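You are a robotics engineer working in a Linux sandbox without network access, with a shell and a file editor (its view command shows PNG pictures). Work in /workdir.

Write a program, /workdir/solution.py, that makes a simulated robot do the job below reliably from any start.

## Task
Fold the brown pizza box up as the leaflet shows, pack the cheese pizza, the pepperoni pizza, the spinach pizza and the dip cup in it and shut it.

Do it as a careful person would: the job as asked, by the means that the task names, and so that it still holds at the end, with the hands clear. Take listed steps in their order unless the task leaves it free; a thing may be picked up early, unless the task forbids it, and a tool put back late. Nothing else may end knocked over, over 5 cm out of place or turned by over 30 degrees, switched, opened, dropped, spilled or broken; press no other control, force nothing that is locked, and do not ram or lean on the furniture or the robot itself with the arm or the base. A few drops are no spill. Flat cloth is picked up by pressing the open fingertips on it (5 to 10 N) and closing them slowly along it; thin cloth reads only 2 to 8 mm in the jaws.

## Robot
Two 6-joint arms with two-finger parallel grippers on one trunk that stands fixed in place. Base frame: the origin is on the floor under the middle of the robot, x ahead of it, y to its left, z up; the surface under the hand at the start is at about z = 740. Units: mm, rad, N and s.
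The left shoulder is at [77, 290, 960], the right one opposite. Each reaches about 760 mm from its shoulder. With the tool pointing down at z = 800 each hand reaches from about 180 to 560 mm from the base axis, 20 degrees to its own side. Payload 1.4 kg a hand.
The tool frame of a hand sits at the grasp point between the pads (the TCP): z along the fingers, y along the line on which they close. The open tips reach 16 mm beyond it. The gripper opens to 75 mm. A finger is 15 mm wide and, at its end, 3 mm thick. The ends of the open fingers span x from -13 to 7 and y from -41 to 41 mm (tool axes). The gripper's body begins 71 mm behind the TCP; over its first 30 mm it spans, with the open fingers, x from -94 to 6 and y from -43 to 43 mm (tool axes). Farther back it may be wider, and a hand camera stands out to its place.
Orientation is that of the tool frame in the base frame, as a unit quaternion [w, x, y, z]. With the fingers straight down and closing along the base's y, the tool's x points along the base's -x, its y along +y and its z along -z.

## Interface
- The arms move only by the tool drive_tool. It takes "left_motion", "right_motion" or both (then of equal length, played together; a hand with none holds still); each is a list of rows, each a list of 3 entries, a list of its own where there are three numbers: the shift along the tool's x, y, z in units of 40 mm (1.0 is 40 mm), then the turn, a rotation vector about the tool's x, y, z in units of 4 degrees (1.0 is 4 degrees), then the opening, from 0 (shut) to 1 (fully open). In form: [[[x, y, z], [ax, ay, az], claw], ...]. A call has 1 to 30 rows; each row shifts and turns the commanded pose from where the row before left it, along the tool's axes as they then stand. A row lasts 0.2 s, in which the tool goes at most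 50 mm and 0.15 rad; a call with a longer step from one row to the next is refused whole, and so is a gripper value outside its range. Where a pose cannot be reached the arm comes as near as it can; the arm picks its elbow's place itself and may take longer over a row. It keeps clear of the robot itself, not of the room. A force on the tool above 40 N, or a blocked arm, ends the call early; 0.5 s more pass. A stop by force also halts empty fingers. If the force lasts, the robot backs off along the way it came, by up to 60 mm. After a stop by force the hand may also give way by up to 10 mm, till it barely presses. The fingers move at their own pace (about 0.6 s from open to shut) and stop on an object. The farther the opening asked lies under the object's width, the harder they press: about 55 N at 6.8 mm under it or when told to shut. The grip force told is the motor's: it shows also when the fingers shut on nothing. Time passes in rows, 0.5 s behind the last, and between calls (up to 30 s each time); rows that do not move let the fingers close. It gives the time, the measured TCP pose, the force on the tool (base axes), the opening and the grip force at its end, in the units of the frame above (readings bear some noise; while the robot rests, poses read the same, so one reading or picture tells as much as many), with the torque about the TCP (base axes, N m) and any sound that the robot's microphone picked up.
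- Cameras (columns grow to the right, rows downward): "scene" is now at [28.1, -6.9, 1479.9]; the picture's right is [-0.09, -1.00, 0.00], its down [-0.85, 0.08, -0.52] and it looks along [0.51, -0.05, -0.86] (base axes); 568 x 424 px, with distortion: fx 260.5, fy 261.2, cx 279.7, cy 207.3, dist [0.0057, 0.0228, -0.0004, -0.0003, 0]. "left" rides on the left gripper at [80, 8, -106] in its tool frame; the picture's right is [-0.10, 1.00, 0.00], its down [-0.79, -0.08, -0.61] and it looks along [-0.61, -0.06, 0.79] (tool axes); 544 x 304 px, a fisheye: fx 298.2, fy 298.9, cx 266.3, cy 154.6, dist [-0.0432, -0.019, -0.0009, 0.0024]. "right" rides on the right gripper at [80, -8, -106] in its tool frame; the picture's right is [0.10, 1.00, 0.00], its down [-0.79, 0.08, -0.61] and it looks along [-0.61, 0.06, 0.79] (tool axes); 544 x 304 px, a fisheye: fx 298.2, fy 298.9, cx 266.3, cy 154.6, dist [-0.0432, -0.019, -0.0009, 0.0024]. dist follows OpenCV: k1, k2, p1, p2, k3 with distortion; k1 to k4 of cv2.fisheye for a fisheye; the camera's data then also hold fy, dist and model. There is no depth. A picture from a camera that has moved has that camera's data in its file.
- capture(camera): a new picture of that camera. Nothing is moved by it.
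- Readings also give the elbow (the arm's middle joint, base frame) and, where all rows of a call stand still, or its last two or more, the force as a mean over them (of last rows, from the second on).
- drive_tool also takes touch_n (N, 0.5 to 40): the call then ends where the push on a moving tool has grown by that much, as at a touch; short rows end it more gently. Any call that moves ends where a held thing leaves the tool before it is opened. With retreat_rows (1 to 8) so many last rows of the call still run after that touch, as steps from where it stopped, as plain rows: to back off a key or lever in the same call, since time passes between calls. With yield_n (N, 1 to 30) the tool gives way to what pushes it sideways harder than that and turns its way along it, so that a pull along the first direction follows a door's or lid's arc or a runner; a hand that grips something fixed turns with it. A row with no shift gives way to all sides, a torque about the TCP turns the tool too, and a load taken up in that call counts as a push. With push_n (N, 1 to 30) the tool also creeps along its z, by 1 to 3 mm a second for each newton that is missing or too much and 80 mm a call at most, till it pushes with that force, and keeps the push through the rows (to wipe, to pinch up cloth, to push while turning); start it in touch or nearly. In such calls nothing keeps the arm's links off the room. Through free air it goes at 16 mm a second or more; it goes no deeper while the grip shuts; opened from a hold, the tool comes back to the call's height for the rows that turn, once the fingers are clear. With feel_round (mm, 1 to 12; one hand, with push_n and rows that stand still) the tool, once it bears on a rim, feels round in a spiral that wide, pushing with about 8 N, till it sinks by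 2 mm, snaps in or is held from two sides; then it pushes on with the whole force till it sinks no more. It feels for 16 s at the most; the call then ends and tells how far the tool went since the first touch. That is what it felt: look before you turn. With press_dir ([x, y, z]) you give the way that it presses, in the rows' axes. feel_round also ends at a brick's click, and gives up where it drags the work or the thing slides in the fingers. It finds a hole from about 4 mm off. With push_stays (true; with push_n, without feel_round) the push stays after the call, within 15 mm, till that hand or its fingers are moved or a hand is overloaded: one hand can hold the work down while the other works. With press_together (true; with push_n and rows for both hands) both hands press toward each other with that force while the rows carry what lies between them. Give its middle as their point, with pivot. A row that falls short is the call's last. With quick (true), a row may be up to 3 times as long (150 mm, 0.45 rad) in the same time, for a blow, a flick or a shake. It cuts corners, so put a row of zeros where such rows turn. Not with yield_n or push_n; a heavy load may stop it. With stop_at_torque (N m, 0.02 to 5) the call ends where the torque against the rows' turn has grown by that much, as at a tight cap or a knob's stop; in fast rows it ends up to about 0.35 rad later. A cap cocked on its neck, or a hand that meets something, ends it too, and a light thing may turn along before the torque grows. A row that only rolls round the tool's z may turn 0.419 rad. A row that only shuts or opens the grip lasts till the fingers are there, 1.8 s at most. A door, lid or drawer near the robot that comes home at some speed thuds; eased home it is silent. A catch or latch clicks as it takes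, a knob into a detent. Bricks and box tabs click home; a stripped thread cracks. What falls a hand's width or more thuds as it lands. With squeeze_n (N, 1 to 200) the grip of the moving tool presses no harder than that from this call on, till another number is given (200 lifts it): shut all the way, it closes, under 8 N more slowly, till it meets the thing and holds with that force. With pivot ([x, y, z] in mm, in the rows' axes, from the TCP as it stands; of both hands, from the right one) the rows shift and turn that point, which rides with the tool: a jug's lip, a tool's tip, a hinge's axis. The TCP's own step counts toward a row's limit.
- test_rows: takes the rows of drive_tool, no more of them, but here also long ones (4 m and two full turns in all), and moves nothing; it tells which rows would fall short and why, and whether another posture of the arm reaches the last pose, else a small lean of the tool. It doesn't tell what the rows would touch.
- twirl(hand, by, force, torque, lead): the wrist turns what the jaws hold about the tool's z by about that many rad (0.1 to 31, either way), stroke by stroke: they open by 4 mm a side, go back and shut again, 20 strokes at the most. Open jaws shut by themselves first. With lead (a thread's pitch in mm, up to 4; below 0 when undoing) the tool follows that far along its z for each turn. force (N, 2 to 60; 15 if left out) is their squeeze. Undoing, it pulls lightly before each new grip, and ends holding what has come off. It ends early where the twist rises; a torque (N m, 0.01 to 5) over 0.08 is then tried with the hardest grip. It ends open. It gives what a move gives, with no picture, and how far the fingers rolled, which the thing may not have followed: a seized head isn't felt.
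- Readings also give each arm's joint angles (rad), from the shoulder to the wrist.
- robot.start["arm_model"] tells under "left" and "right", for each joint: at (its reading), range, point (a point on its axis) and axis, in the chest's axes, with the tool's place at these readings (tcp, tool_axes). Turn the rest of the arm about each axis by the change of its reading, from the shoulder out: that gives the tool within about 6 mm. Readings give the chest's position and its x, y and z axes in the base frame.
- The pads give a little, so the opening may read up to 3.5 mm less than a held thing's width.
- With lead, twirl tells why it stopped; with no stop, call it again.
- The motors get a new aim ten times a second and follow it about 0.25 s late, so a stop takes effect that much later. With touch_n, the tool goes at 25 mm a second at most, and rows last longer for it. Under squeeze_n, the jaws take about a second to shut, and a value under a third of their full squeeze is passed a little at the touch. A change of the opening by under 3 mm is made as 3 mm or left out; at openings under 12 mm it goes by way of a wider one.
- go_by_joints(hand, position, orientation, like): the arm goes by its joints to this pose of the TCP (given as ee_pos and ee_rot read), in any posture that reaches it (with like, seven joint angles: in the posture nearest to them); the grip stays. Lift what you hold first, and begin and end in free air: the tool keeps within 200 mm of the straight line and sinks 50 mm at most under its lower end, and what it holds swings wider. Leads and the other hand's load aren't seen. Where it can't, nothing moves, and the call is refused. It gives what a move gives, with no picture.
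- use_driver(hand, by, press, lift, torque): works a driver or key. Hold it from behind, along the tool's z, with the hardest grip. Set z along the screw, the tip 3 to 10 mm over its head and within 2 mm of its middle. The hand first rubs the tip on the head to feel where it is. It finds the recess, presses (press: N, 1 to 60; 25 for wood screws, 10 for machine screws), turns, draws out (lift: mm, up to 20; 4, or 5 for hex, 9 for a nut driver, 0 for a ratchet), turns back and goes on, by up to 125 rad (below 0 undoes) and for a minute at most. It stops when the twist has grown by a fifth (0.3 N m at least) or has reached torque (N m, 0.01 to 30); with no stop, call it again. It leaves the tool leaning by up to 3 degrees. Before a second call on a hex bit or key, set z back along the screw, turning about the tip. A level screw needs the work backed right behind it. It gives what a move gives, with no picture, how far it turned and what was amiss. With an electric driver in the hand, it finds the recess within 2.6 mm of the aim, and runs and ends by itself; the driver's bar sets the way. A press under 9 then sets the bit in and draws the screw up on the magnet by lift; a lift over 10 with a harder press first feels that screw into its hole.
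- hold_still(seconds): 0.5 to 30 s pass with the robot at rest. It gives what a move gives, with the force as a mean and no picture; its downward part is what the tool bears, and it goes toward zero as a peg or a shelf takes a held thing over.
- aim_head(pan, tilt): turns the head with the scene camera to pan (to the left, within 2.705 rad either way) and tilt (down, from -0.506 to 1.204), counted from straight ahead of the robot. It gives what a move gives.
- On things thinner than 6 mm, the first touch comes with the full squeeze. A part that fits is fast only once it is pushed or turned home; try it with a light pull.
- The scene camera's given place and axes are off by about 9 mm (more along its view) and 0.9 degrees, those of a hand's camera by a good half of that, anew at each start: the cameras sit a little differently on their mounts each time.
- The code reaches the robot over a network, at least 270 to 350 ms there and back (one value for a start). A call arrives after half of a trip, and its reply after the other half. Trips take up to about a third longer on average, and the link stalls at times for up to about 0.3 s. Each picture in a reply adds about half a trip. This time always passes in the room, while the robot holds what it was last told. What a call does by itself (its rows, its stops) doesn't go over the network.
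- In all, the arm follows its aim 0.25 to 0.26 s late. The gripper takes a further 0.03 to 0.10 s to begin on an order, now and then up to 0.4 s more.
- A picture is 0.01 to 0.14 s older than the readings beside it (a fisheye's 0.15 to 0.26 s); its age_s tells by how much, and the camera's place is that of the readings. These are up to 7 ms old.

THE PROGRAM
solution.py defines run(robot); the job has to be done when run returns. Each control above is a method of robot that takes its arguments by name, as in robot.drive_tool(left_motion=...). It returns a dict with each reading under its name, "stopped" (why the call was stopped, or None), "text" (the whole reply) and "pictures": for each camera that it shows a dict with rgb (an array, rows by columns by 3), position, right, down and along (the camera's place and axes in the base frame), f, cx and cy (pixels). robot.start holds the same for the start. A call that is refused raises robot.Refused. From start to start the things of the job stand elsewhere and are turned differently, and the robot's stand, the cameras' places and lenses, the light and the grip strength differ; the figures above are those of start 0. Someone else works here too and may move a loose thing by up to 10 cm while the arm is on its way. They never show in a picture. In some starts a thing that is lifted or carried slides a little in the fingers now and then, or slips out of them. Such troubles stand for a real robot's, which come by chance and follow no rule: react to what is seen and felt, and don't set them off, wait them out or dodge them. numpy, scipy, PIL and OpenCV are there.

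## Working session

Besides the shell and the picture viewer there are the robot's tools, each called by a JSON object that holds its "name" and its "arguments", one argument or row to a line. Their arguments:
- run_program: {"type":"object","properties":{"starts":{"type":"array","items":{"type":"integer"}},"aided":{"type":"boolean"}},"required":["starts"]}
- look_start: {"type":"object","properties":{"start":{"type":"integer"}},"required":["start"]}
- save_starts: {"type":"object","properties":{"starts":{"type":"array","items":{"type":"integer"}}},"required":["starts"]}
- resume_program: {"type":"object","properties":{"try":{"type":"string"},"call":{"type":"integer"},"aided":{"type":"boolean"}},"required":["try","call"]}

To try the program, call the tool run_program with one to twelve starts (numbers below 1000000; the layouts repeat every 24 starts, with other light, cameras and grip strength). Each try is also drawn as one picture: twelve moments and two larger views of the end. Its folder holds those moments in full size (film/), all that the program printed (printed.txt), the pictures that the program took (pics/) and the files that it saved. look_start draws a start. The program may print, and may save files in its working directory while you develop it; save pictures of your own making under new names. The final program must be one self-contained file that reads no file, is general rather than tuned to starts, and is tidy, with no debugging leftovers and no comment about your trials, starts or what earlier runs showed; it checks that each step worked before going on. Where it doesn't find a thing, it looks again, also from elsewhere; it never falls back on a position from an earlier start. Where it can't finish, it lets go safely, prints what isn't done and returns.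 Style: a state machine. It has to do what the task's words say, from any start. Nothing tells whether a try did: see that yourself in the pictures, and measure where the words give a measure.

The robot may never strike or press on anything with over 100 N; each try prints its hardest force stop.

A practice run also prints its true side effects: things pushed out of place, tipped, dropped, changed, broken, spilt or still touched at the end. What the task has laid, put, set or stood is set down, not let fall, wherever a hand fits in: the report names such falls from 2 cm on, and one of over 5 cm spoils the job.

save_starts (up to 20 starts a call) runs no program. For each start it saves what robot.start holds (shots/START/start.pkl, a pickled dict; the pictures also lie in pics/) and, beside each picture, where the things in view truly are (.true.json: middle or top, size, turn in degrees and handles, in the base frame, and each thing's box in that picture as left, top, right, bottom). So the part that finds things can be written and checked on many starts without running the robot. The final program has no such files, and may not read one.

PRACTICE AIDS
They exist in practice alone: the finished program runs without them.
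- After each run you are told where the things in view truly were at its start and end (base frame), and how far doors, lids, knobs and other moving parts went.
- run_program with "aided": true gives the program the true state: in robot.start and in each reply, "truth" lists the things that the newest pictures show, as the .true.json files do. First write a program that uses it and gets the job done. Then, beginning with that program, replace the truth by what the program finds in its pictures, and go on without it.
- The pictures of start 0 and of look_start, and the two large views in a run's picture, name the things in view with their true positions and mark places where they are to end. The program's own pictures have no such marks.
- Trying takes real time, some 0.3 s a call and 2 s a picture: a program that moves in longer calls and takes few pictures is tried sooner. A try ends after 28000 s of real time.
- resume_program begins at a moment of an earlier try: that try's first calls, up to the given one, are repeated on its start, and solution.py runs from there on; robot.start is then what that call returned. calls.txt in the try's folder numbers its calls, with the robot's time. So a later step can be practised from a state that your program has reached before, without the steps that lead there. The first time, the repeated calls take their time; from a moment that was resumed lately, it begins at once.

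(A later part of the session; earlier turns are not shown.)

```bash
cd /workdir; cat src/e_rig.py
```

```text
# ---------------------------------------------------------------- the robot

@dataclass(frozen=True)
class Aim:
    """Where a point of the tool is truly to be, how the tool is to stand, its opening, the force that the point is to exert
    and the most that the jaws may press. A springy force is one that goes with the card's stiffness."""
    point: np.ndarray
    R: np.ndarray
    grip: float = 0.
    tip: np.ndarray = field(default_factory=TIPS.copy)
    force: np.ndarray = field(default_factory=V(0, 0, 0).copy)
    squeeze: float = 25.
    springy: bool = False

    def but(self, **changes):
        return replace(self, **changes)

    def shifted(self, by, **changes):
        return replace(self, point=self.point + by, **changes)

    def by_tip(self, tip):
        """The same pose, told by another point of the tool."""
        return replace(self, point=self.point + self.R @ (tip - self.tip), tip=tip)

    def towards(self, other, share):
        mix = lambda a, b: a + (b - a) * share
        return Aim(mix(self.point, other.point), rotmat(rotvec(other.R @ self.R.T) * share) @ self.R, mix(self.grip, other.grip),
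                   mix(self.tip, other.tip), mix(self.force, other.force), other.squeeze, other.springy)


class Hand:
    """One arm with what is known of its errors: joints (6, degrees), place (3) and the camera's turn on its mount (3)."""

    def __init__(self, name, start):
        self.name = name
        self.arm = Arm(1 if name == 'left' else -1)
        self.errors = np.zeros(12)
        self.read(start)
        self.lens, (p, R) = View(start['pictures'][name]), self.arm.pose(self.q)
        self.mount = R.T @ (self.lens.p - p), R.T @ self.lens.R
        self.shift, self.cargo = np.zeros(3), None
        self.sent, self.aim = self.q, self.now(grip=1.)

    def read(self, reply):
        if self.name + '_ee_pos' in reply:
            R = Rotation.from_quat(np.roll(reply[self.name + '_ee_rot'], -1)).as_matrix()
            self.q = self.arm.joints(V(*reply[self.name + '_ee_pos']), R)
            self.force, self.width = V(*reply[self.name + '_force']), reply[self.name + '_width']

    def revise(self, errors):
        """Takes on new errors; the aim is then where the same command truly leads."""
        q = self.joints(self.aim.point, self.aim.R, self.aim.tip)
        self.errors = errors
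        p, R = self.true_pose(q)
        self.aim = self.aim.but(point=p + R @ self.aim.tip, R=R)

    def true_pose(self, q):
        p, R = self.arm.pose(q + np.radians(self.errors[:6]))
        return p + self.errors[6:9], R

    def now(self, tip=TIPS, grip=None):
        """Where the hand truly is."""
        p, R = self.true_pose(self.q)
        return Aim(p + R @ tip, R, self.aim.grip if grip is None else grip, tip)

    def joints(self, point, R, tip):
        """The readings at which the tool truly stands so."""
        return self.arm.joints(point - R @ tip - self.errors[6:9], R) - np.radians(self.errors[:6])

    def command(self, aim):
        """The joints to ask for: beyond the aim by as much as they give way under its force."""
        q = self.joints(aim.point, aim.R, aim.tip)
        return q + aim.force @ self.arm.jacobian(q, aim.point)[:3] / 1000 / STIFFNESS

    def load(self):
        """The force that the steered point exerts, from how far the joints give way."""
        friction = V(.5, 1.5, 1.2, .14, .12, .07)
        levers = self.arm.jacobian(self.q, self.now(self.aim.tip).point)[:3].T / 1000
        return np.linalg.lstsq(levers / friction[:, None], STIFFNESS * (self.sent - self.q) / friction, rcond=None)[0]

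    def balls(self, q, grip, table):
        """The balls of GUARD, where the robot takes them to be, or those of another table, where they truly are."""
        grip = self.cargo.width / 75 if self.cargo else grip
        if table is GUARD:
            return self.arm.balls(q, grip, table)
        centres, radii = self.arm.balls(q + np.radians(self.errors[:6]), grip, table)
        return centres + self.errors[6:9], radii

    def ends(self, q, grip):
        """The balls of the fingertips and of what they hold."""
        p, R = self.true_pose(q)
        return joined(self.balls(q, grip, ENDS), *[self.cargo.balls(p + R @ PADS)] if self.cargo else [])

    def sweep(self, aims):
        """What the robot keeps clear for this hand through these aims."""
        balls = [self.balls(q, aim.grip, GUARD) for aim in aims for q in (self.command(aim), self.joints(aim.point, aim.R, aim.tip))]
        return np.array([centres for centres, _ in balls]), balls[0][1]

    def lens_at(self, aim):
        """A view, for its geometry alone, as this hand would have it at that aim."""
        self.lens.p, self.lens.R = aim.point + aim.R @ (self.mount[0] - aim.tip), aim.R @ self.mount[1]
        return self.lens

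    def place_camera(self, view):
        """Sets a view of this hand where its camera truly is; gives how it depends on the errors."""
        q = self.arm.joints(*self.carrier(view))
        p, R = self.true_pose(q)
        R = R @ rotmat(np.radians(self.errors[9:]))
        view.p, view.R = p + R @ (self.mount[0] + self.shift), R @ self.mount[1]
        return self.dependence(q)

    def dependence(self, q):
        """How the camera's place (mm) and turn (degrees) depend on the errors."""
        p, R = self.true_pose(q)
        lever = R @ self.mount[0]
        by_joints = self.arm.jacobian(q, p + lever) * np.repeat([np.pi / 180, 1], 3)[:, None]
        return np.c_[by_joints, np.eye(6, 3), np.r_[np.radians(np.cross(R.T, lever).T), R]]

    def carrier(self, view):
        """The pose that the tool read when a view was taken."""
        R = view.given[1] @ self.mount[1].T
        return view.given[0] - R @ self.mount[0], R

    def camera_shift(self, view):
        view.p, view.R = view.given
        return view.camera_shift(*self.carrier(view))


class Rig:
    """Moves the hands and takes pictures. Each picture of the box refines, in one Kalman filter, the errors of both arms (12 each),
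    those of the scene camera (6) and the box's place (3)."""

    def __init__(self, robot):
        self.robot = robot
        self.hands = [Hand(name, robot.start) for name in HANDS]
        self.box, self.clicks = None, 0
        self.table_edge, self.leaflet = 200., np.full(Plan.GRID.shape[1], 600.)
        self.boards, self.feet, self.outcomes = np.zeros((0, 3)), {}, [{}]
        self.forget()

    def forget(self):
        """Starts the filter anew."""
        self.doubt = np.diag(np.r_[np.tile([.7, 1, 1.2, 2.5, 2.5, 2.5, 7, 6, 4, .4, .4, .4], 2), 9, 9, 10, .8, .8, .8, 0, 0, 0] ** 2)
        self.scene_errors = np.zeros(6)
        for hand in self.hands:
            hand.revise(np.zeros(12))

    def other(self, hand):
        return self.hands[1 - self.hands.index(hand)]

    def note(self, reply):
        for hand in self.hands:
            hand.read(reply)
        self.clicks += str(reply.get('heard')).count('click')
        return reply

    def expect(self, names, *outcomes):
        """Notes how these creases may stand after the next step, if not as now. The last outcome is the most in the way."""
        self.outcomes = [dict(zip(names, angles)) for angles in ([self.box.angles[name] for name in names], *outcomes)]

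    def assume(self):
        self.box = self.box and self.box.folded(self.outcomes[-1])

    # Motion

    def play(self, paths, still=0, **options):
        """Plays equally long lists of (joints, opening), one for each hand that moves. The robot stops where card that lay
        between the fingers leaves them; that matters only to a hand that carries."""
        if min(slack(q) for path in paths.values() for q, _ in path) < -21:
            raise Trouble('a pose is out of reach')
        rows, steps = {hand: [] for hand in paths}, []
        for index, step in enumerate(zip(*(path + path[-1:] * still for path in paths.values()))):
            ends = [hand.arm.pose(np.array([hand.sent, q])) for hand, (q, _) in zip(paths, step)]
            n = int(max(max(norm(p[1] - p[0]) / 45, norm(rotvec(R[0].T @ R[1])) / .14) for p, R in ends)) + 1
            steps += [index] * n
            for hand, (q, grip) in zip(paths, step):
                p, R = hand.arm.pose(np.linspace(hand.sent, q, n + 1))
                rows[hand] += [[(R[k].T @ (p[k + 1] - p[k]) / 40).round(9).tolist(), (np.degrees(rotvec(R[k].T @ R[k + 1])) / 4).round(9).tolist(),
                                float(np.clip(grip, 0, 1))] for k in range(n)]
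                hand.sent = q
        for first in range(0, len(steps), 30):
            reply = self.note(self.robot.drive_tool(**{hand.name + '_motion': part[first:first + 30] for hand, part in rows.items()}, **options))
            if reply['stopped'] or 'short' in reply['text']:
                for hand in paths:
                    hand.sent, hand.aim = hand.q, hand.now(grip=hand.width / 75)
                row = re.search(r'row (\d+).*held thing', reply['stopped'] or '')
                if not row or any(hand.cargo for hand in paths):
                    raise Trouble(f'a move ended early: {reply["stopped"] or re.search(".*short.*", reply["text"])[0]}')
                say('goes on after', reply['stopped'])
                rest = {hand: path[min(steps[first + int(row[1]) - 1], len(path) - 1):] for hand, path in paths.items()}
                return self.play(rest, still, **options)

    def follow(self, plans, speed=20., still=1, **options):
        """Takes each hand along straight lines through its aims; speed is in mm a row."""
        paths, last = {hand: [] for hand in plans}, {hand: hand.aim.by_tip(aims[0].tip) for hand, aims in plans.items()}
        for step in zip(*plans.values()):
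            n = int(max(max(norm(b.point - a.point) / speed, norm(rotvec(a.R.T @ b.R)) / .12, norm(b.force - a.force) / 4)
                        for a, b in zip(last.values(), step)) - 1e-6) + 1
            for hand, goal in zip(plans, step):
                aims = [last[hand].towards(goal, (k + 1) / n) for k in range(n)]
                paths[hand] += [(hand.command(aim), aim.grip) for aim in aims]
                last[hand] = goal
        self.play(paths, still, **options)
        for hand, aim in last.items():
            hand.aim = aim

    def move(self, hand, *aims, **options):
        self.follow({hand: aims}, **options)

    def wait(self, seconds):
        self.note(self.robot.hold_still(seconds=seconds))

    def obstacles(self, *boxes):
        """Balls all over the box, as it stands or in each of these states, the boards and the things to be packed."""
        things = [thing.balls(foot + Z * thing.height / 2) for thing, foot in self.feet.items()]
        return joined((self.boards + Z * BOARD / 3, BOARD * 2 / 3), *things, *(box.balls for box in boxes or [self.box] if box))

    def before_leaflet(self, points):
        return np.interp(points[..., 1], Plan.GRID[0, :, 1], self.leaflet) - points[..., 0]

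    def clearance(self, hand, q, grip, obstacles, least_slack=1):
        """The least gap of the hand, but for its fingertips, to the robot's body, the table, the leaflet and the obstacles."""
        centres, radii = hull = hand.balls(q, grip, HULL)
        height = centres[..., 2] - TABLE
        leaflet = np.maximum(self.before_leaflet(centres) + .2 * height, height - 300)
        gaps = np.minimum(body_gap(hand.arm.balls(q, grip, GUARD[:19])) - 8, (np.minimum(height, leaflet) - radii).min(-1))
        return np.where(slack(q) > least_slack, np.minimum(gaps, gap(hull, obstacles)), -999)

    def rise(self, hand, aim, height, drift):
        """Joints on the way from an aim up to that height of the fingertips, and at last aside by the drift.
        The hand draws in where reach ends, and leans where the wrist's range does."""
        climb = max(height - aim.by_tip(TIPS).point[2], 0)
        inward, way, drawn = unit((hand.arm.base - aim.point) * [1, 1, 0]), [], 0
        for share in np.linspace(0, 1, int((climb + norm(drift)) / 20) + 2):
            point = aim.point + share * climb * Z + share ** 2 * drift
            while not (q := hand.joints(point + drawn * inward, aim.R, aim.tip))[2] > LOWEST[2] and drawn < 120:
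                drawn += 2
            way.append(np.clip(q, LOWEST + .05 * share, HIGHEST - .05 * share))
        return np.array(way)

    def route(self, hand, goal):
        """The joints of a way through free air to the goal, the index at which the opening changes, and its least gap.
        It tries plain ways first, the lowest first, and then any."""
        other, side, best = self.other(hand), hand.arm.side, (None, 0, -np.inf)
        beside, obstacles, chance = other.balls(other.sent, other.aim.grip, GUARD), self.obstacles(), np.random.default_rng(0)

        def room(way, grip):
            return np.min([self.clearance(hand, way, grip, obstacles, -3), gap(hand.ends(way, grip), obstacles) - 2,
                           gap(hand.balls(way, grip, GUARD), beside) - 14], 0)

        def room_from_end(way, grip):
            gaps = room(way, grip)
            return (gaps + 5 + max(3 - gaps[0], 0) * np.maximum(1 - np.arange(len(way)) / 4, 0)).min()

        plain = sorted(itertools.product((50, 70, 90, 115, 160, 220, 270), (0, .15, .3, .5)), key=lambda way: way[0] + 400 * way[1])
        for k in range(len(plain) + 250):
            if k < len(plain):
                heights, swing, drifts = plain[k][:1] * 2, plain[k][1], np.zeros((2, 3))
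            else:
                heights, swing, drifts = 40 + 240 * chance.random(2) ** 2, chance.random() / 2, chance.normal(0, 60, (2, 3)) * [1, 1, 0]
            up, down = (self.rise(hand, aim, TABLE + height, drift) for aim, height, drift in zip((hand.aim, goal), heights, drifts))
            ends = [q + np.eye(6)[0] * side * np.clip(.8 - side * q[0], 0, swing) for q in (up[-1], down[-1])]
            across = np.r_[np.linspace(up[-1], ends[0], 5), np.linspace(*ends, 24)[1:-1], np.linspace(ends[1], down[-1], 5)]
            if not np.isfinite(across).all():
                continue
            least = min(room(across, goal.grip).min(), hand.ends(across, goal.grip)[0][..., 2].min() - TABLE - 30)
            if least > best[2] + 1:
                least = min(least, room_from_end(up, hand.aim.grip), room_from_end(down, goal.grip))
            if least > best[2] + 1:
                best = np.r_[up, across[1:-1], down[::-1]], len(up), least
            if best[2] > (7 if k < len(plain) else 3):
                break
        return best

    def travel(self, hand, goal, **options):
        """Goes up, across and down to the goal, gently at both ends."""
        way, turn, least = self.route(hand, goal)
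        if least < -3:
            raise Trouble(f'no free way for the {hand.name} hand')
        p, R = hand.arm.pose(way)
        lengths = np.maximum(norm(np.diff(p, axis=0)) / 40, norm(rotvec(R[1:] @ R[:-1].transpose(0, 2, 1))) / .13)
        marks = np.r_[0, np.cumsum(lengths + 1e-6)]
        n = int(marks[-1]) + 4
        steps = np.minimum(np.minimum(np.arange(1, n + 1) / 2, np.arange(n, 0, -1) / 4), 1)
        path = [(V(*(np.interp(at, marks, joint) for joint in way.T)), hand.aim.grip if at < marks[turn - 1] - 1e-3 else goal.grip)
                for at in np.cumsum(steps) / steps.sum() * marks[-1]]
        self.play({hand: path}, still=2, **options)
        hand.aim = goal

    def park(self, hand, afresh=False):
        """Takes a hand out to its side; afresh also makes the robot's command and this one agree again."""
        goal = Aim(V(300, 550 * hand.arm.side, 940), frame(-Z, -X), 1.)
        if norm(hand.aim.point - goal.point) > 25:
            self.travel(hand, goal)
        if afresh:
            hand.sent = hand.command(goal)
            p, R = hand.arm.pose(hand.sent)
            self.note(self.robot.go_by_joints(hand=hand.name, position=p.tolist(), orientation=np.roll(Rotation.from_matrix(R).as_quat(), 1).tolist()))

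    def withdraw(self):
        """Ends whatever the hands were doing: they let go, draw back along their fingers and park."""
        self.assume()
        for hand in sorted(self.hands, key=lambda hand: -hand.aim.force[2]):
            free = hand.now(grip=max(hand.aim.grip, min(hand.width / 75 + .2, 1)))
            ways = [free.shifted(way * 35) for way in (-free.R[:, 2], Z, 0 * Z)]
            hand.cargo = None
            for _ in range(3):
                try:
                    self.move(hand, free, free, next(aim for aim in ways if not slack(hand.command(aim)) < -5), speed=8)
                    self.park(hand, afresh=True)
                    break
                except (Trouble, self.robot.Refused):
                    free = hand.now()
                    ways = [free.shifted(Z * up) for up in (70, 30, 0)]

    # Pictures

    def view(self, hand=None):
        """A new picture from a hand, or from the scene camera, with how its place depends on the filter's state."""
        name = hand.name if hand else 'scene'
        view = View(self.note(self.robot.capture(camera=name))['pictures'][name])
        view.depends = np.zeros((6, len(self.doubt)))
        if hand:
            first = 12 * self.hands.index(hand)
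            view.given = view.p, view.R
            view.depends[:, first:first + 12] = hand.place_camera(view)
        else:
            view.p, view.R = view.p + self.scene_errors[:3], rotmat(np.radians(self.scene_errors[3:])) @ view.R
            view.depends[:, 24:30] = np.eye(6)
        view.noise = np.diag(np.repeat([1.2, .3] if hand else [3, .3], 3) ** 2)
        return view

    def unsettle(self, mm, degrees):
        """Notes that the box may have moved by about so much."""
        self.doubt[30:, 30:] += np.diag(V(mm, mm, degrees) ** 2)

    def fit(self, view, skip=(), least=.6):
        """Refines the state by a view of the box, but for the panels to skip. Tells whether the box is there as thought."""
        H = view.depends.copy()
        H[:3, 30:] = -np.c_[X, Y, np.radians(np.cross(Z, view.p - self.box.centre))]
        H[5, 32] = -1
        expected, box, place = H @ self.doubt @ H.T + view.noise, self.box, (view.p, view.R)
        far = 2.5 * view.f[0] * (np.sqrt(expected[0, 0] + expected[1, 1]) / (view.p[2] - TABLE) + np.radians(np.sqrt(expected[5, 5])) / 2)
        share, move, left = view.register(box, expected, skip, [r for r in (48, 32, 20, 12, 7, 4, 3) if r <= max(far, 7)])
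        view.share = share
        if share < least:
            view.p, view.R = place
            return False
        self.correct(H, expected, move, left)
        turn = rot(Z, self.box.yaw - box.yaw)
        view.p, view.R = self.box.centre + turn @ (view.p - box.centre), turn @ view.R
        return True

    def felt(self, hand, height):
        """Refines the state by a touch of the steered point at a known height."""
        point, H, first = hand.now(hand.aim.tip).point, np.zeros((1, len(self.doubt))), 12 * self.hands.index(hand)
        H[0, first:first + 9] = *np.radians(hand.arm.jacobian(hand.q, point)[2]), *Z
        if abs(height - point[2]) < 6:
            self.correct(H, H @ self.doubt @ H.T + 1, V(height - point[2]), 0)

    def correct(self, H, expected, found, left):
        gain = self.doubt @ H.T @ np.linalg.inv(expected)
        change = gain @ found
        self.doubt = self.doubt - gain @ (expected - left) @ gain.T
        for hand, part in zip(self.hands, (change[:12], change[12:24])):
            hand.revise(hand.errors + part)
        self.scene_errors = self.scene_errors + change[24:30]
        self.box = self.box.moved(*(self.box.centre[:2] + change[30:32]), self.box.yaw + change[32])
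```

```bash
cd /workdir; cat src/c_box.py src/d_vision.py
```

```text
# ---------------------------------------------------------------- the box

CARD = 3.


def mirrored(half):
    return half + [(-x, y) for x, y in half[::-1]]


def blank():
    """The panels: parent, a point of the crease, the way out from it, outline. Flat, from the base's middle, y toward the lid."""
    panels = {'base': (None, (0, 0), (0, 1), mirrored([(91.5, -96.6), (91.5, 96.6)])),
              'front wall': ('base', (0, -96.6), (0, -1), mirrored([(93, -144.5), (93, -96.6)])),
              'wall top': ('front wall', (0, -144.5), (0, -1), mirrored([(89, -151.5), (89, -144.5)])),
              'inner wall': ('wall top', (0, -151.5), (0, -1), mirrored([(86.4, -195.7), (89, -151.5)])),
              'back wall': ('base', (0, 96.6), (0, 1), mirrored([(92, 96.6), (92, 144.4)])),
              'lid': ('back wall', (0, 144.4), (0, 1), mirrored([(87, 144.4), (87, 327.7)])),
              'flap': ('lid', (0, 327.7), (0, 1), mirrored([(82.5, 327.7), (70.7, 367)]))}
    for end, sign in (('near ', -1), ('far ', 1)):
        for name, parent, at, out, outline in (
                ('side', 'base', (91.5, 0), (1, 0), [(91.5, -93), (140, -93), (140, 93), (91.5, 93)]),
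                ('front ear', end + 'side', (0, -93), (0, -1), [(94.5, -151.7), (128, -151.7), (138, -131), (138, -93), (94.5, -93)]),
                ('back ear', end + 'side', (0, 93), (0, 1), [(94.5, 93), (138, 93), (138, 130), (128, 148), (94.5, 148)]),
                ('tab', 'inner wall', (0, -195.7), (0, -1), [(34, -198.7), (66, -198.7), (68, -195.7), (32, -195.7)]),
                ('wing', 'lid', (87, 0), (1, 0), [(87, 150), (97, 152), (108, 161), (119, 177), (127.7, 198), (127.7, 304.5), (87, 321.3)])):
            panels[end + name] = (parent, (sign * at[0], at[1]), (sign * out[0], out[1]), [(sign * x, y) for x, y in outline[::sign]])
    return {name: (parent, V(*at, 0), V(*out, 0), V(*outline)) for name, (parent, at, out, outline) in panels.items()}


PANELS = blank()
NAMES = list(PANELS)


def within(name, flat):
    """Which of the flat points lie on that panel."""
    corners = PANELS[name][3]
    sides = np.roll(corners, -1, 0) - corners
    inward = sides[:, ::-1] * [-1, 1]
    return (flat[..., :2] @ inward.T > (corners * inward).sum(1)).all(-1)


def borders(pitch=4.):
    """Points along the panels' borders: panel, place, direction, outward normal, and whether it is a cut edge."""
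    rows = []
    for i, name in enumerate(NAMES):
        corners = PANELS[name][3]
        for a, b in zip(corners, np.roll(corners, -1, 0)):
            t, n = unit(b - a), int(norm(b - a) / pitch)
            rows += [(i, *(a + (b - a) * (k + .5) / n), 0, *t, 0, t[1], -t[0], 0) for k in range(n)]
    rows = np.array(rows)
    cut = ~np.any([within(name, rows[:, 1:4] + .3 * rows[:, 7:]) for name in NAMES], 0)
    return rows[:, 0].astype(int), rows[:, 1:4], rows[:, 4:7], rows[:, 7:], cut


class Box:
    """Where the box's base lies and how far each crease is folded. Its x points away from the robot, its y to the lid."""
    OWNER, POINT, ALONG, OUT, CUT = borders()

    def __init__(self, x, y, yaw, lid_side, angles=None):
        self.centre, self.yaw, self.lid_side = V(x, y, TABLE), yaw, lid_side
        self.angles = dict(angles or dict.fromkeys(NAMES, 0.))

    @staticmethod
    def range_of(name):
        return -35 if name.endswith(('ear', 'flap')) else 0, 95 if 'wall' in name else 125

    def moved(self, x, y, yaw):
        return Box(x, y, yaw, self.lid_side, self.angles)

    def folded(self, angles):
        return Box(*self.centre[:2], self.yaw, self.lid_side, {**self.angles, **angles})

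    @cached_property
    def axes(self):
        return rot(Z, self.yaw) * [1, self.lid_side, 1]

    def at(self, x, y, z=0.):
        return self.centre + self.axes @ V(x, y, z)

    def holds(self, point):
        return (abs((point - self.centre) @ self.axes)[:2] < 72).all()

    def folds(self, names):
        return sum(self.angles[name] for name in names)

    @cached_property
    def frames(self):
        """For each panel the axes and origin that take it from the flat blank to its place."""
        frames = {None: (self.axes, self.centre + Z * CARD / 2)}
        for name, (parent, at, out, _) in PANELS.items():
            (R, origin), fold = frames[parent], rot(np.cross(out, Z), self.angles[name])
            frames[name] = (R @ fold, origin + R @ (at - fold @ at))
        return [frames[name] for name in NAMES]

    def place(self, name, flat):
        """Where a point of a panel is; flat z counts from the card's middle toward the box's inside."""
        R, origin = self.frames[NAMES.index(name)]
        return origin + R @ flat

    def ways(self, name):
        """A panel's way out from its crease, and its normal toward the box's inside."""
        R = self.frames[NAMES.index(name)][0]
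        return R @ PANELS[name][2], R[:, 2]

    @cached_property
    def rim(self):
        """The border points in place, with their direction, outward normal and their panel's normal."""
        R, origin = (np.array(part)[self.OWNER] for part in zip(*self.frames))
        return apply(R, self.POINT) + origin, apply(R, self.ALONG), apply(R, self.OUT), R[:, :, 2]

    def carried(self, names):
        """Which border points move with the creases of these panels."""
        moves = {None: False}
        for name, (parent, *_) in PANELS.items():
            moves[name] = name in names or moves[parent]
        return np.array([moves[name] for name in NAMES])[self.OWNER]

    @cached_property
    def balls(self):
        """Small balls all over the panels that stand up."""
        points = [self.rim[0][::2]]
        for (R, origin), (*_, corners) in zip(self.frames, PANELS.values()):
            grid = np.stack(np.meshgrid(*(np.arange(a + 12, b, 24) for a, b in zip(corners.min(0), corners.max(0)))), -1)
            points.append(origin + grid.reshape(-1, 2) @ R[:, :2].T)
        points = np.concatenate(points)
        return np.r_[[self.centre], points[points[:, 2] > TABLE + 5]], 2.

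    def hits(self, eye, points, owners):
        """The share of the way from the eye to each point at which that ray first meets a panel other than the point's owner."""
        share = np.full(points.shape[:-1], np.inf)
        for i, (R, origin) in enumerate(self.frames):
            start, ray = (eye - origin) @ R, (points - eye) @ R
            k = -start[2] / np.where(abs(ray[..., 2]) < 1e-6, 1e-6, ray[..., 2])
            met = within(NAMES[i], start + ray * k[..., None]) & (k > 0) & (owners != i)
            share = np.where(met, np.minimum(share, k), share)
        return share


# ---------------------------------------------------------------- pictures

def sample(image, uv):
    """An image's values at a row or a table of places."""
    uv = np.asarray(uv, np.float32)
    if uv.ndim == 2:
        return sample(image, np.r_[uv, [(0, 0)]][None])[0, :-1]
    return cv2.remap(image, uv[..., 0], uv[..., 1], cv2.INTER_LINEAR, borderMode=cv2.BORDER_REPLICATE)


def is_green(log_rgb):
    red, green, blue = np.moveaxis(log_rgb, -1, 0)
    return (green - red > .11) & (green - blue > .05)


class View:
    """A picture with its camera's place and lens."""

    def __init__(self, picture):
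        self.rgb = picture['rgb']
        self.p = V(*picture['position'])
        self.R = Rotation.from_matrix(np.c_[picture['right'], picture['down'], picture['along']]).as_matrix()
        self.f, self.c = V(picture['f'], picture.get('fy', picture['f'])), V(picture['cx'], picture['cy'])
        self.dist, self.fisheye = V(*picture.get('dist', [0] * 5)), picture.get('model') == 'fisheye'
        rgb = cv2.GaussianBlur(self.rgb.astype(np.float32), (0, 0), .7) + 6
        self.brown, light = (rgb[..., 0] - rgb[..., 1]) / cv2.GaussianBlur(rgb[..., :2].mean(2), (0, 0), 4), np.log(rgb.mean(2))
        black = ((rgb.max(2) < 81) & (np.ptp(rgb, axis=2) < 14)).astype(np.uint8)
        self.hidden = cv2.dilate(cv2.morphologyEx(black, cv2.MORPH_OPEN, np.ones((4, 4))), np.ones((7, 7))).astype(np.float32)
        self.card = np.clip(self.brown * 8 - .2, -1, 1) * (1 - self.hidden)
        down, right = np.gradient(light)
        self.grain = cv2.GaussianBlur(np.dstack([right ** 2, 2 * right * down, down ** 2]), (0, 0), 1.5 if self.fisheye else .7)

    def pixels(self, points):
        """Pixels of points given in the camera's axes."""
        k, xy = self.dist, points[..., :2]
        if self.fisheye:
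            r = norm(xy) + 1e-9
            angle = np.minimum(np.arctan2(r, points[..., 2]), 1.45)
            return xy * (angle * np.polyval([*k[3::-1], 1], angle ** 2) / r)[..., None] * self.f + self.c
        xy = xy / np.maximum(points[..., 2:], 1e-3)
        r2 = (xy ** 2).sum(-1)[..., None]
        slant = 2 * xy * (xy @ k[3:1:-1])[..., None] + r2 * k[3:1:-1]
        return (xy * np.polyval([k[4], k[1], k[0], 1], r2) + slant) * self.f + self.c

    def project(self, points):
        return self.pixels((points - self.p) @ self.R)

    def rays(self, uv):
        K = V([self.f[0], 0, self.c[0]], [0, self.f[1], self.c[1]], [0, 0, 1])
        undo = cv2.fisheye.undistortPoints if self.fisheye else cv2.undistortPoints
        xy = undo(np.asarray(uv, float).reshape(-1, 1, 2), K, self.dist[:4] if self.fisheye else self.dist)[:, 0]
        return unit(np.c_[xy, np.ones(len(xy))]) @ self.R.T

    def on_level(self, points, z):
        """Where the rays through these points meet that level."""
        ray = points - self.p
        return self.p + ray * (z - self.p[2]) / np.minimum(ray[..., 2:], -1e-3)

    def shows(self, points, margin=4):
        uv = self.project(points)
        ahead = unit(points - self.p) @ self.R[:, 2] > .3
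        return ahead & (uv > margin).all(-1) & (uv < V(*self.rgb.shape[1::-1]) - 1 - margin).all(-1)

    @cached_property
    def table_colour(self):
        shown = np.log(self.rgb + 12.)
        green = is_green(shown)
        return np.median(shown[green] if green.any() else shown[0], 0)

    def colours(self, points):
        """Redness, blueness and brightness at these points: logarithms, counted from those of the table."""
        shown = np.log(sample(self.rgb, self.project(points)) + 12.) - self.table_colour
        return (shown @ V([1, 0, 0], [-1, -1, 1], [0, 1, 0])).astype(np.float32)

    def outline(self, box, wanted=True):
        """Of the wanted border points, those in view: their indices, where the card's colour ends, outward normals in the picture,
        and whether card lies behind them. A cut face in view is dark, so the colour ends short of it."""
        index = np.flatnonzero(wanted & self.shows(box.rim[0]))
        point, along, out, normal = (part[index] for part in box.rim)
        ray = unit(point - self.p)
        away = unit(np.cross(along, ray))
        away *= np.sign((away * out).sum(1))[:, None]
        face = np.sign((away * normal).sum(1)) * np.where(box.CUT[index] & ((out * ray).sum(1) < 0), -.5, 1)
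        point = point + normal * face[:, None] * CARD / 2
        uv = self.project(point)
        across = unit(self.project(point + along) - uv)[:, ::-1] * [1, -1]
        across *= np.sign((across * (self.project(point + away) - uv)).sum(1))[:, None]
        before, *behind = box.hits(self.p, point + V(0, 1.5, 5)[:, None, None] * away, box.OWNER[index])
        seen = (before > .985) & (abs((along * ray).sum(1)) < .95) & (sample(self.hidden, uv) == 0)
        return index[seen], point[seen], across[seen], np.isfinite(behind).any(0)[seen]

    def match(self, box, moving):
        """How well the box explains the picture: by the card that it covers, and by the moving cut edges,
        which show as a row of flutes where they face the camera and else as a line."""
        point, _, out, _ = box.rim
        uv, mask = self.project(point), np.zeros(self.card.shape, np.uint8)
        for i in range(len(NAMES)):
            cv2.fillPoly(mask, [(uv[box.OWNER == i] * 8).round().astype(np.int32)], 1, shift=3)
        index, _, across, _ = self.outline(box, box.CUT & moving)
        fluted = (out * unit(self.p - point)).sum(1)[index, None] > .4
        u, v = np.moveaxis([across, np.where(fluted & self.fisheye, across[:, ::-1] * [1, -1], across)], -1, 0)
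        sharp = np.sqrt(abs((sample(self.grain, uv[index]) * np.dstack([u * u, u * v, v * v])).sum(-1)))
        cell = norm(box.centre - self.p) / self.f[0] / 4
        return self.card[mask > 0].sum() * cell ** 2 + (np.minimum(sharp / .08, 1.5) - .4).mean(0).sum()

    def steps(self, uv, across, reach):
        """How far along each normal the step from card to table lies, whether there is one, and whether the ground would show one."""
        offsets = np.arange(-reach - 2, reach + 2.1, .5)
        line = uv[:, None] + across[:, None] * offsets[:, None]
        brown = np.mean([sample(self.brown, line + along * (across[:, None, ::-1] * [1, -1])) for along in (-2.5, 0, 2.5)], 0)
        offsets = offsets[4:-4]
        step = (brown[:, :-8] - brown[:, 8:]) * (sample(self.hidden, line[:, 4:-4]) == 0) * (brown[:, :-8] > 0)
        best = (step * (1 - .3 * (offsets / reach) ** 2)).argmax(1)
        top = step[np.arange(len(best)), best]
        weight = np.maximum(step - .6 * top[:, None], 0) * (abs(offsets - offsets[best][:, None]) < 3)
        found = (top > .13) & (best > 0) & (best < len(offsets) - 1)
        return (weight * offsets).sum(1) / (weight.sum(1) + 1e-9), found, found | (abs(brown[:, -1]) > .13)

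    def register(self, box, doubt, skip=(), reaches=(32, 20, 12, 7, 4, 3)):
        """Moves the camera, within the covariance doubt (mm, degrees), till the box's outline, but for the panels to skip,
        lies on the picture's. Gives the share of the outline that does, the camera's move and the doubt that is left."""
        p0, R0, move, prior = self.p, self.R, np.zeros(6), np.linalg.inv(doubt)
        for reach in reaches:
            _, point, across, backed = self.outline(box, ~box.carried(skip))
            point, across = point[~backed], across[~backed]
            if len(point) < 20:
                return 0., move, doubt
            offset, found, telling = self.steps(self.project(point), across, reach)
            goal = self.project(point) + across * offset[:, None]

            def miss(p, R):
                return ((self.pixels((point - p) @ R) - goal) * across).sum(1)

            for scale in np.maximum(reach * V(.6, .3, .2, .12), .5):
                error = miss(self.p, self.R)
                J = np.c_[(*(miss(self.p + axis, self.R) - error for axis in np.eye(3)),
                           *(10 * (miss(self.p, rot(axis, .1) @ self.R) - error) for axis in np.eye(3)))]
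                weight = found / (1 + (error / scale) ** 2) ** 2 / (4 * scale ** 2)
                known = J.T @ (J * weight[:, None]) + prior
                move = move - np.linalg.solve(known, J.T @ (weight * error) + prior @ move)
                self.p, self.R = p0 + move[:3], rotmat(np.radians(move[3:])) @ R0
        return (found & (abs(error) < 1.4)).sum() / max(telling.sum(), 20), move, np.linalg.inv(known)

    def camera_shift(self, p, R):
        """How far (tool axes) a hand's camera sits from its given place, from the open fingers' tips in its picture."""
        tips, seen = p + V([6, -39.5, 16], [6, 39.5, 16]) @ R.T, []
        for u, v in self.project(tips).round().astype(int):
            crop = cv2.resize(self.rgb[v - 22:v + 30, u - 26:u + 26].max(2), None, fx=4, fy=4, interpolation=cv2.INTER_CUBIC)
            finger, ground = np.percentile(crop[-40:], 8), np.percentile(crop[:100], 30)
            if ground - finger < 35:
                return None
            _, label, stats, _ = cv2.connectedComponentsWithStats((crop < .55 * finger + .45 * ground).astype(np.uint8))
            rows, columns = np.nonzero(label == 1 + stats[1:, cv2.CC_STAT_AREA].argmax())
            apex = columns[rows < rows.min() + 10]
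            if rows.min() < 8 or np.ptp(apex) > 44:
                return None
            seen.append((u - 26.5 + (apex.mean() + .5) / 4, v - 22.5 + rows.min() / 4))
        across = [np.eye(3) - np.outer(ray, ray) for ray in self.rays(seen)]
        return R.T @ (np.linalg.solve(sum(across), sum(A @ tip for A, tip in zip(across, tips))) - self.p)


def fold_to_fit(views, guesses, names, spreads=(25, 12, 6, 3, 1.5)):
    """The box, bred from the guesses by changing the named creases, that best explains the views."""
    chance, moving = np.random.default_rng(0), guesses[0].carried(names)
    angles = np.array([[box.angles[name] for name in names] for box in guesses])
    least, most = np.array([Box.range_of(name) for name in names]).T

    def rated(tried):
        box = guesses[0].folded(dict(zip(names, tried)))
        odd = np.minimum(abs(tried - angles) / 6, 4).sum(1).min() + 100 * (box.rim[0][:, 2].min() < TABLE - 3)
        return sum(view.match(box, moving) * (1 if view.fisheye else .5) for view in views) - odd, tried, box

    pool = [rated(tried) for tried in angles]
    for spread in spreads:
        for parent in itertools.islice(itertools.cycle(pool[:]), 24 * len(names) + 8):
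            turns = chance.normal(0, spread, len(names)) * (chance.random(len(names)) < 1.7 / len(names))
            pool.append(rated(np.clip(parent[1] + turns, least, most)))
        pool = sorted(pool, key=lambda entry: -entry[0])[:4]
    return pool[0][2]


class Plan:
    """The table from above, as a picture shows it."""
    CELL = 4.
    CORNER = V(100, -860)
    GRID = np.stack(np.meshgrid(np.arange(100, 1000, CELL), np.arange(-860, 860, CELL), [TABLE], indexing='ij'), -1)[:, :, 0]

    def __init__(self, view):
        self.view = view
        uv = view.project(self.GRID)
        self.rgb = sample(view.rgb, uv).astype(np.float32) + 6
        red, green, blue = np.moveaxis(np.log(self.rgb), -1, 0)
        self.green = is_green(np.log(self.rgb))
        self.card = (red - green > .06) & (red - blue > .3)

    def cells(self, points):
        """Row and column of points, with fractions."""
        return (points[..., :2] - self.CORNER) / self.CELL

    def shadow(self, box):
        """The cells that the box covers in the picture."""
        mask = np.zeros(self.green.shape, np.uint8)
        for (R, origin), (*_, corners) in zip(box.frames, PANELS.values()):
            ground = self.view.on_level(origin + corners @ R[:, :2].T, TABLE)
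            cv2.fillPoly(mask, [(self.cells(ground)[:, ::-1] * 8).round().astype(np.int32)], 1, shift=3)
        return mask

    def search(self, boxes, span):
        """Of these boxes, each shifted by up to span, the one that best fits the card on the table, and its score before it."""
        evidence = (self.card.astype(np.float32) - self.green) * (self.GRID[..., 0] > self.table_edge())
        n, best = int(span / self.CELL), (-np.inf, None)
        for box in boxes:
            inside = self.shadow(box)
            pattern = (inside - 1.5 * (cv2.dilate(inside, np.ones((9, 9))) - inside)).astype(np.float32)
            x, y, w, h = cv2.boundingRect((pattern != 0).astype(np.uint8))
            score = cv2.matchTemplate(np.pad(evidence, n)[y:y + h + 2 * n, x:x + w + 2 * n], pattern[y:y + h, x:x + w], cv2.TM_CCORR)
            shift = (V(*np.unravel_index(score.argmax(), score.shape)) - n) * self.CELL
            best = max(best, (score.max(), box.moved(*(box.centre[:2] + shift), box.yaw)), key=lambda pair: pair[0])
        return best

    def table_edge(self):
        """The x of the table top's near edge."""
        bright = self.rgb[..., 1] > .7 * np.percentile(self.rgb[..., 1][self.green], 30)
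        top = cv2.morphologyEx((self.green & bright).astype(np.uint8), cv2.MORPH_OPEN, np.ones((3, 9)))[:, abs(self.GRID[0, :, 1]) < 520]
        return self.CORNER[0] + (np.percentile(top.argmax(0)[top.any(0)], 30) - .5) * self.CELL

    def things(self, box, edge, size):
        """The cells of whatever else than the box is on the table and at least so many cells wide."""
        x, y = self.GRID[..., 0], self.GRID[..., 1]
        things = ~self.green & (cv2.dilate(self.shadow(box), np.ones((5, 5))) == 0) & (x > edge + 12) & (abs(y) < 700)
        return cv2.morphologyEx(things.astype(np.uint8), cv2.MORPH_OPEN, np.ones((size, size)))

    def leaflet(self, box):
        """For each column, the least x of the leaflet's foot there and close by."""
        cells = cv2.dilate(self.things(box, 540, 31), np.ones((17, 17))) & self.things(box, 540, 4)
        cells = cv2.dilate(cells, np.ones((1, 17)))
        return np.where(cells.any(0), self.GRID[cells.argmax(0), 0, 0], 1000)

    def room(self, box, edge):
        """For each cell, the distance to the nearest thing on the table other than the box."""
        return cv2.distanceTransform(1 - self.things(box, edge, 4), cv2.DIST_L2, 5) * self.CELL

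    def boards(self, box, edge, feet):
        """Points all over what is on the table near these places."""
        cells = self.GRID[::3, ::3][self.things(box, edge, 9)[::3, ::3] > 0]
        return cells[cdist(cells, feet).min(1) < 80] if len(feet) else cells[:0]
```

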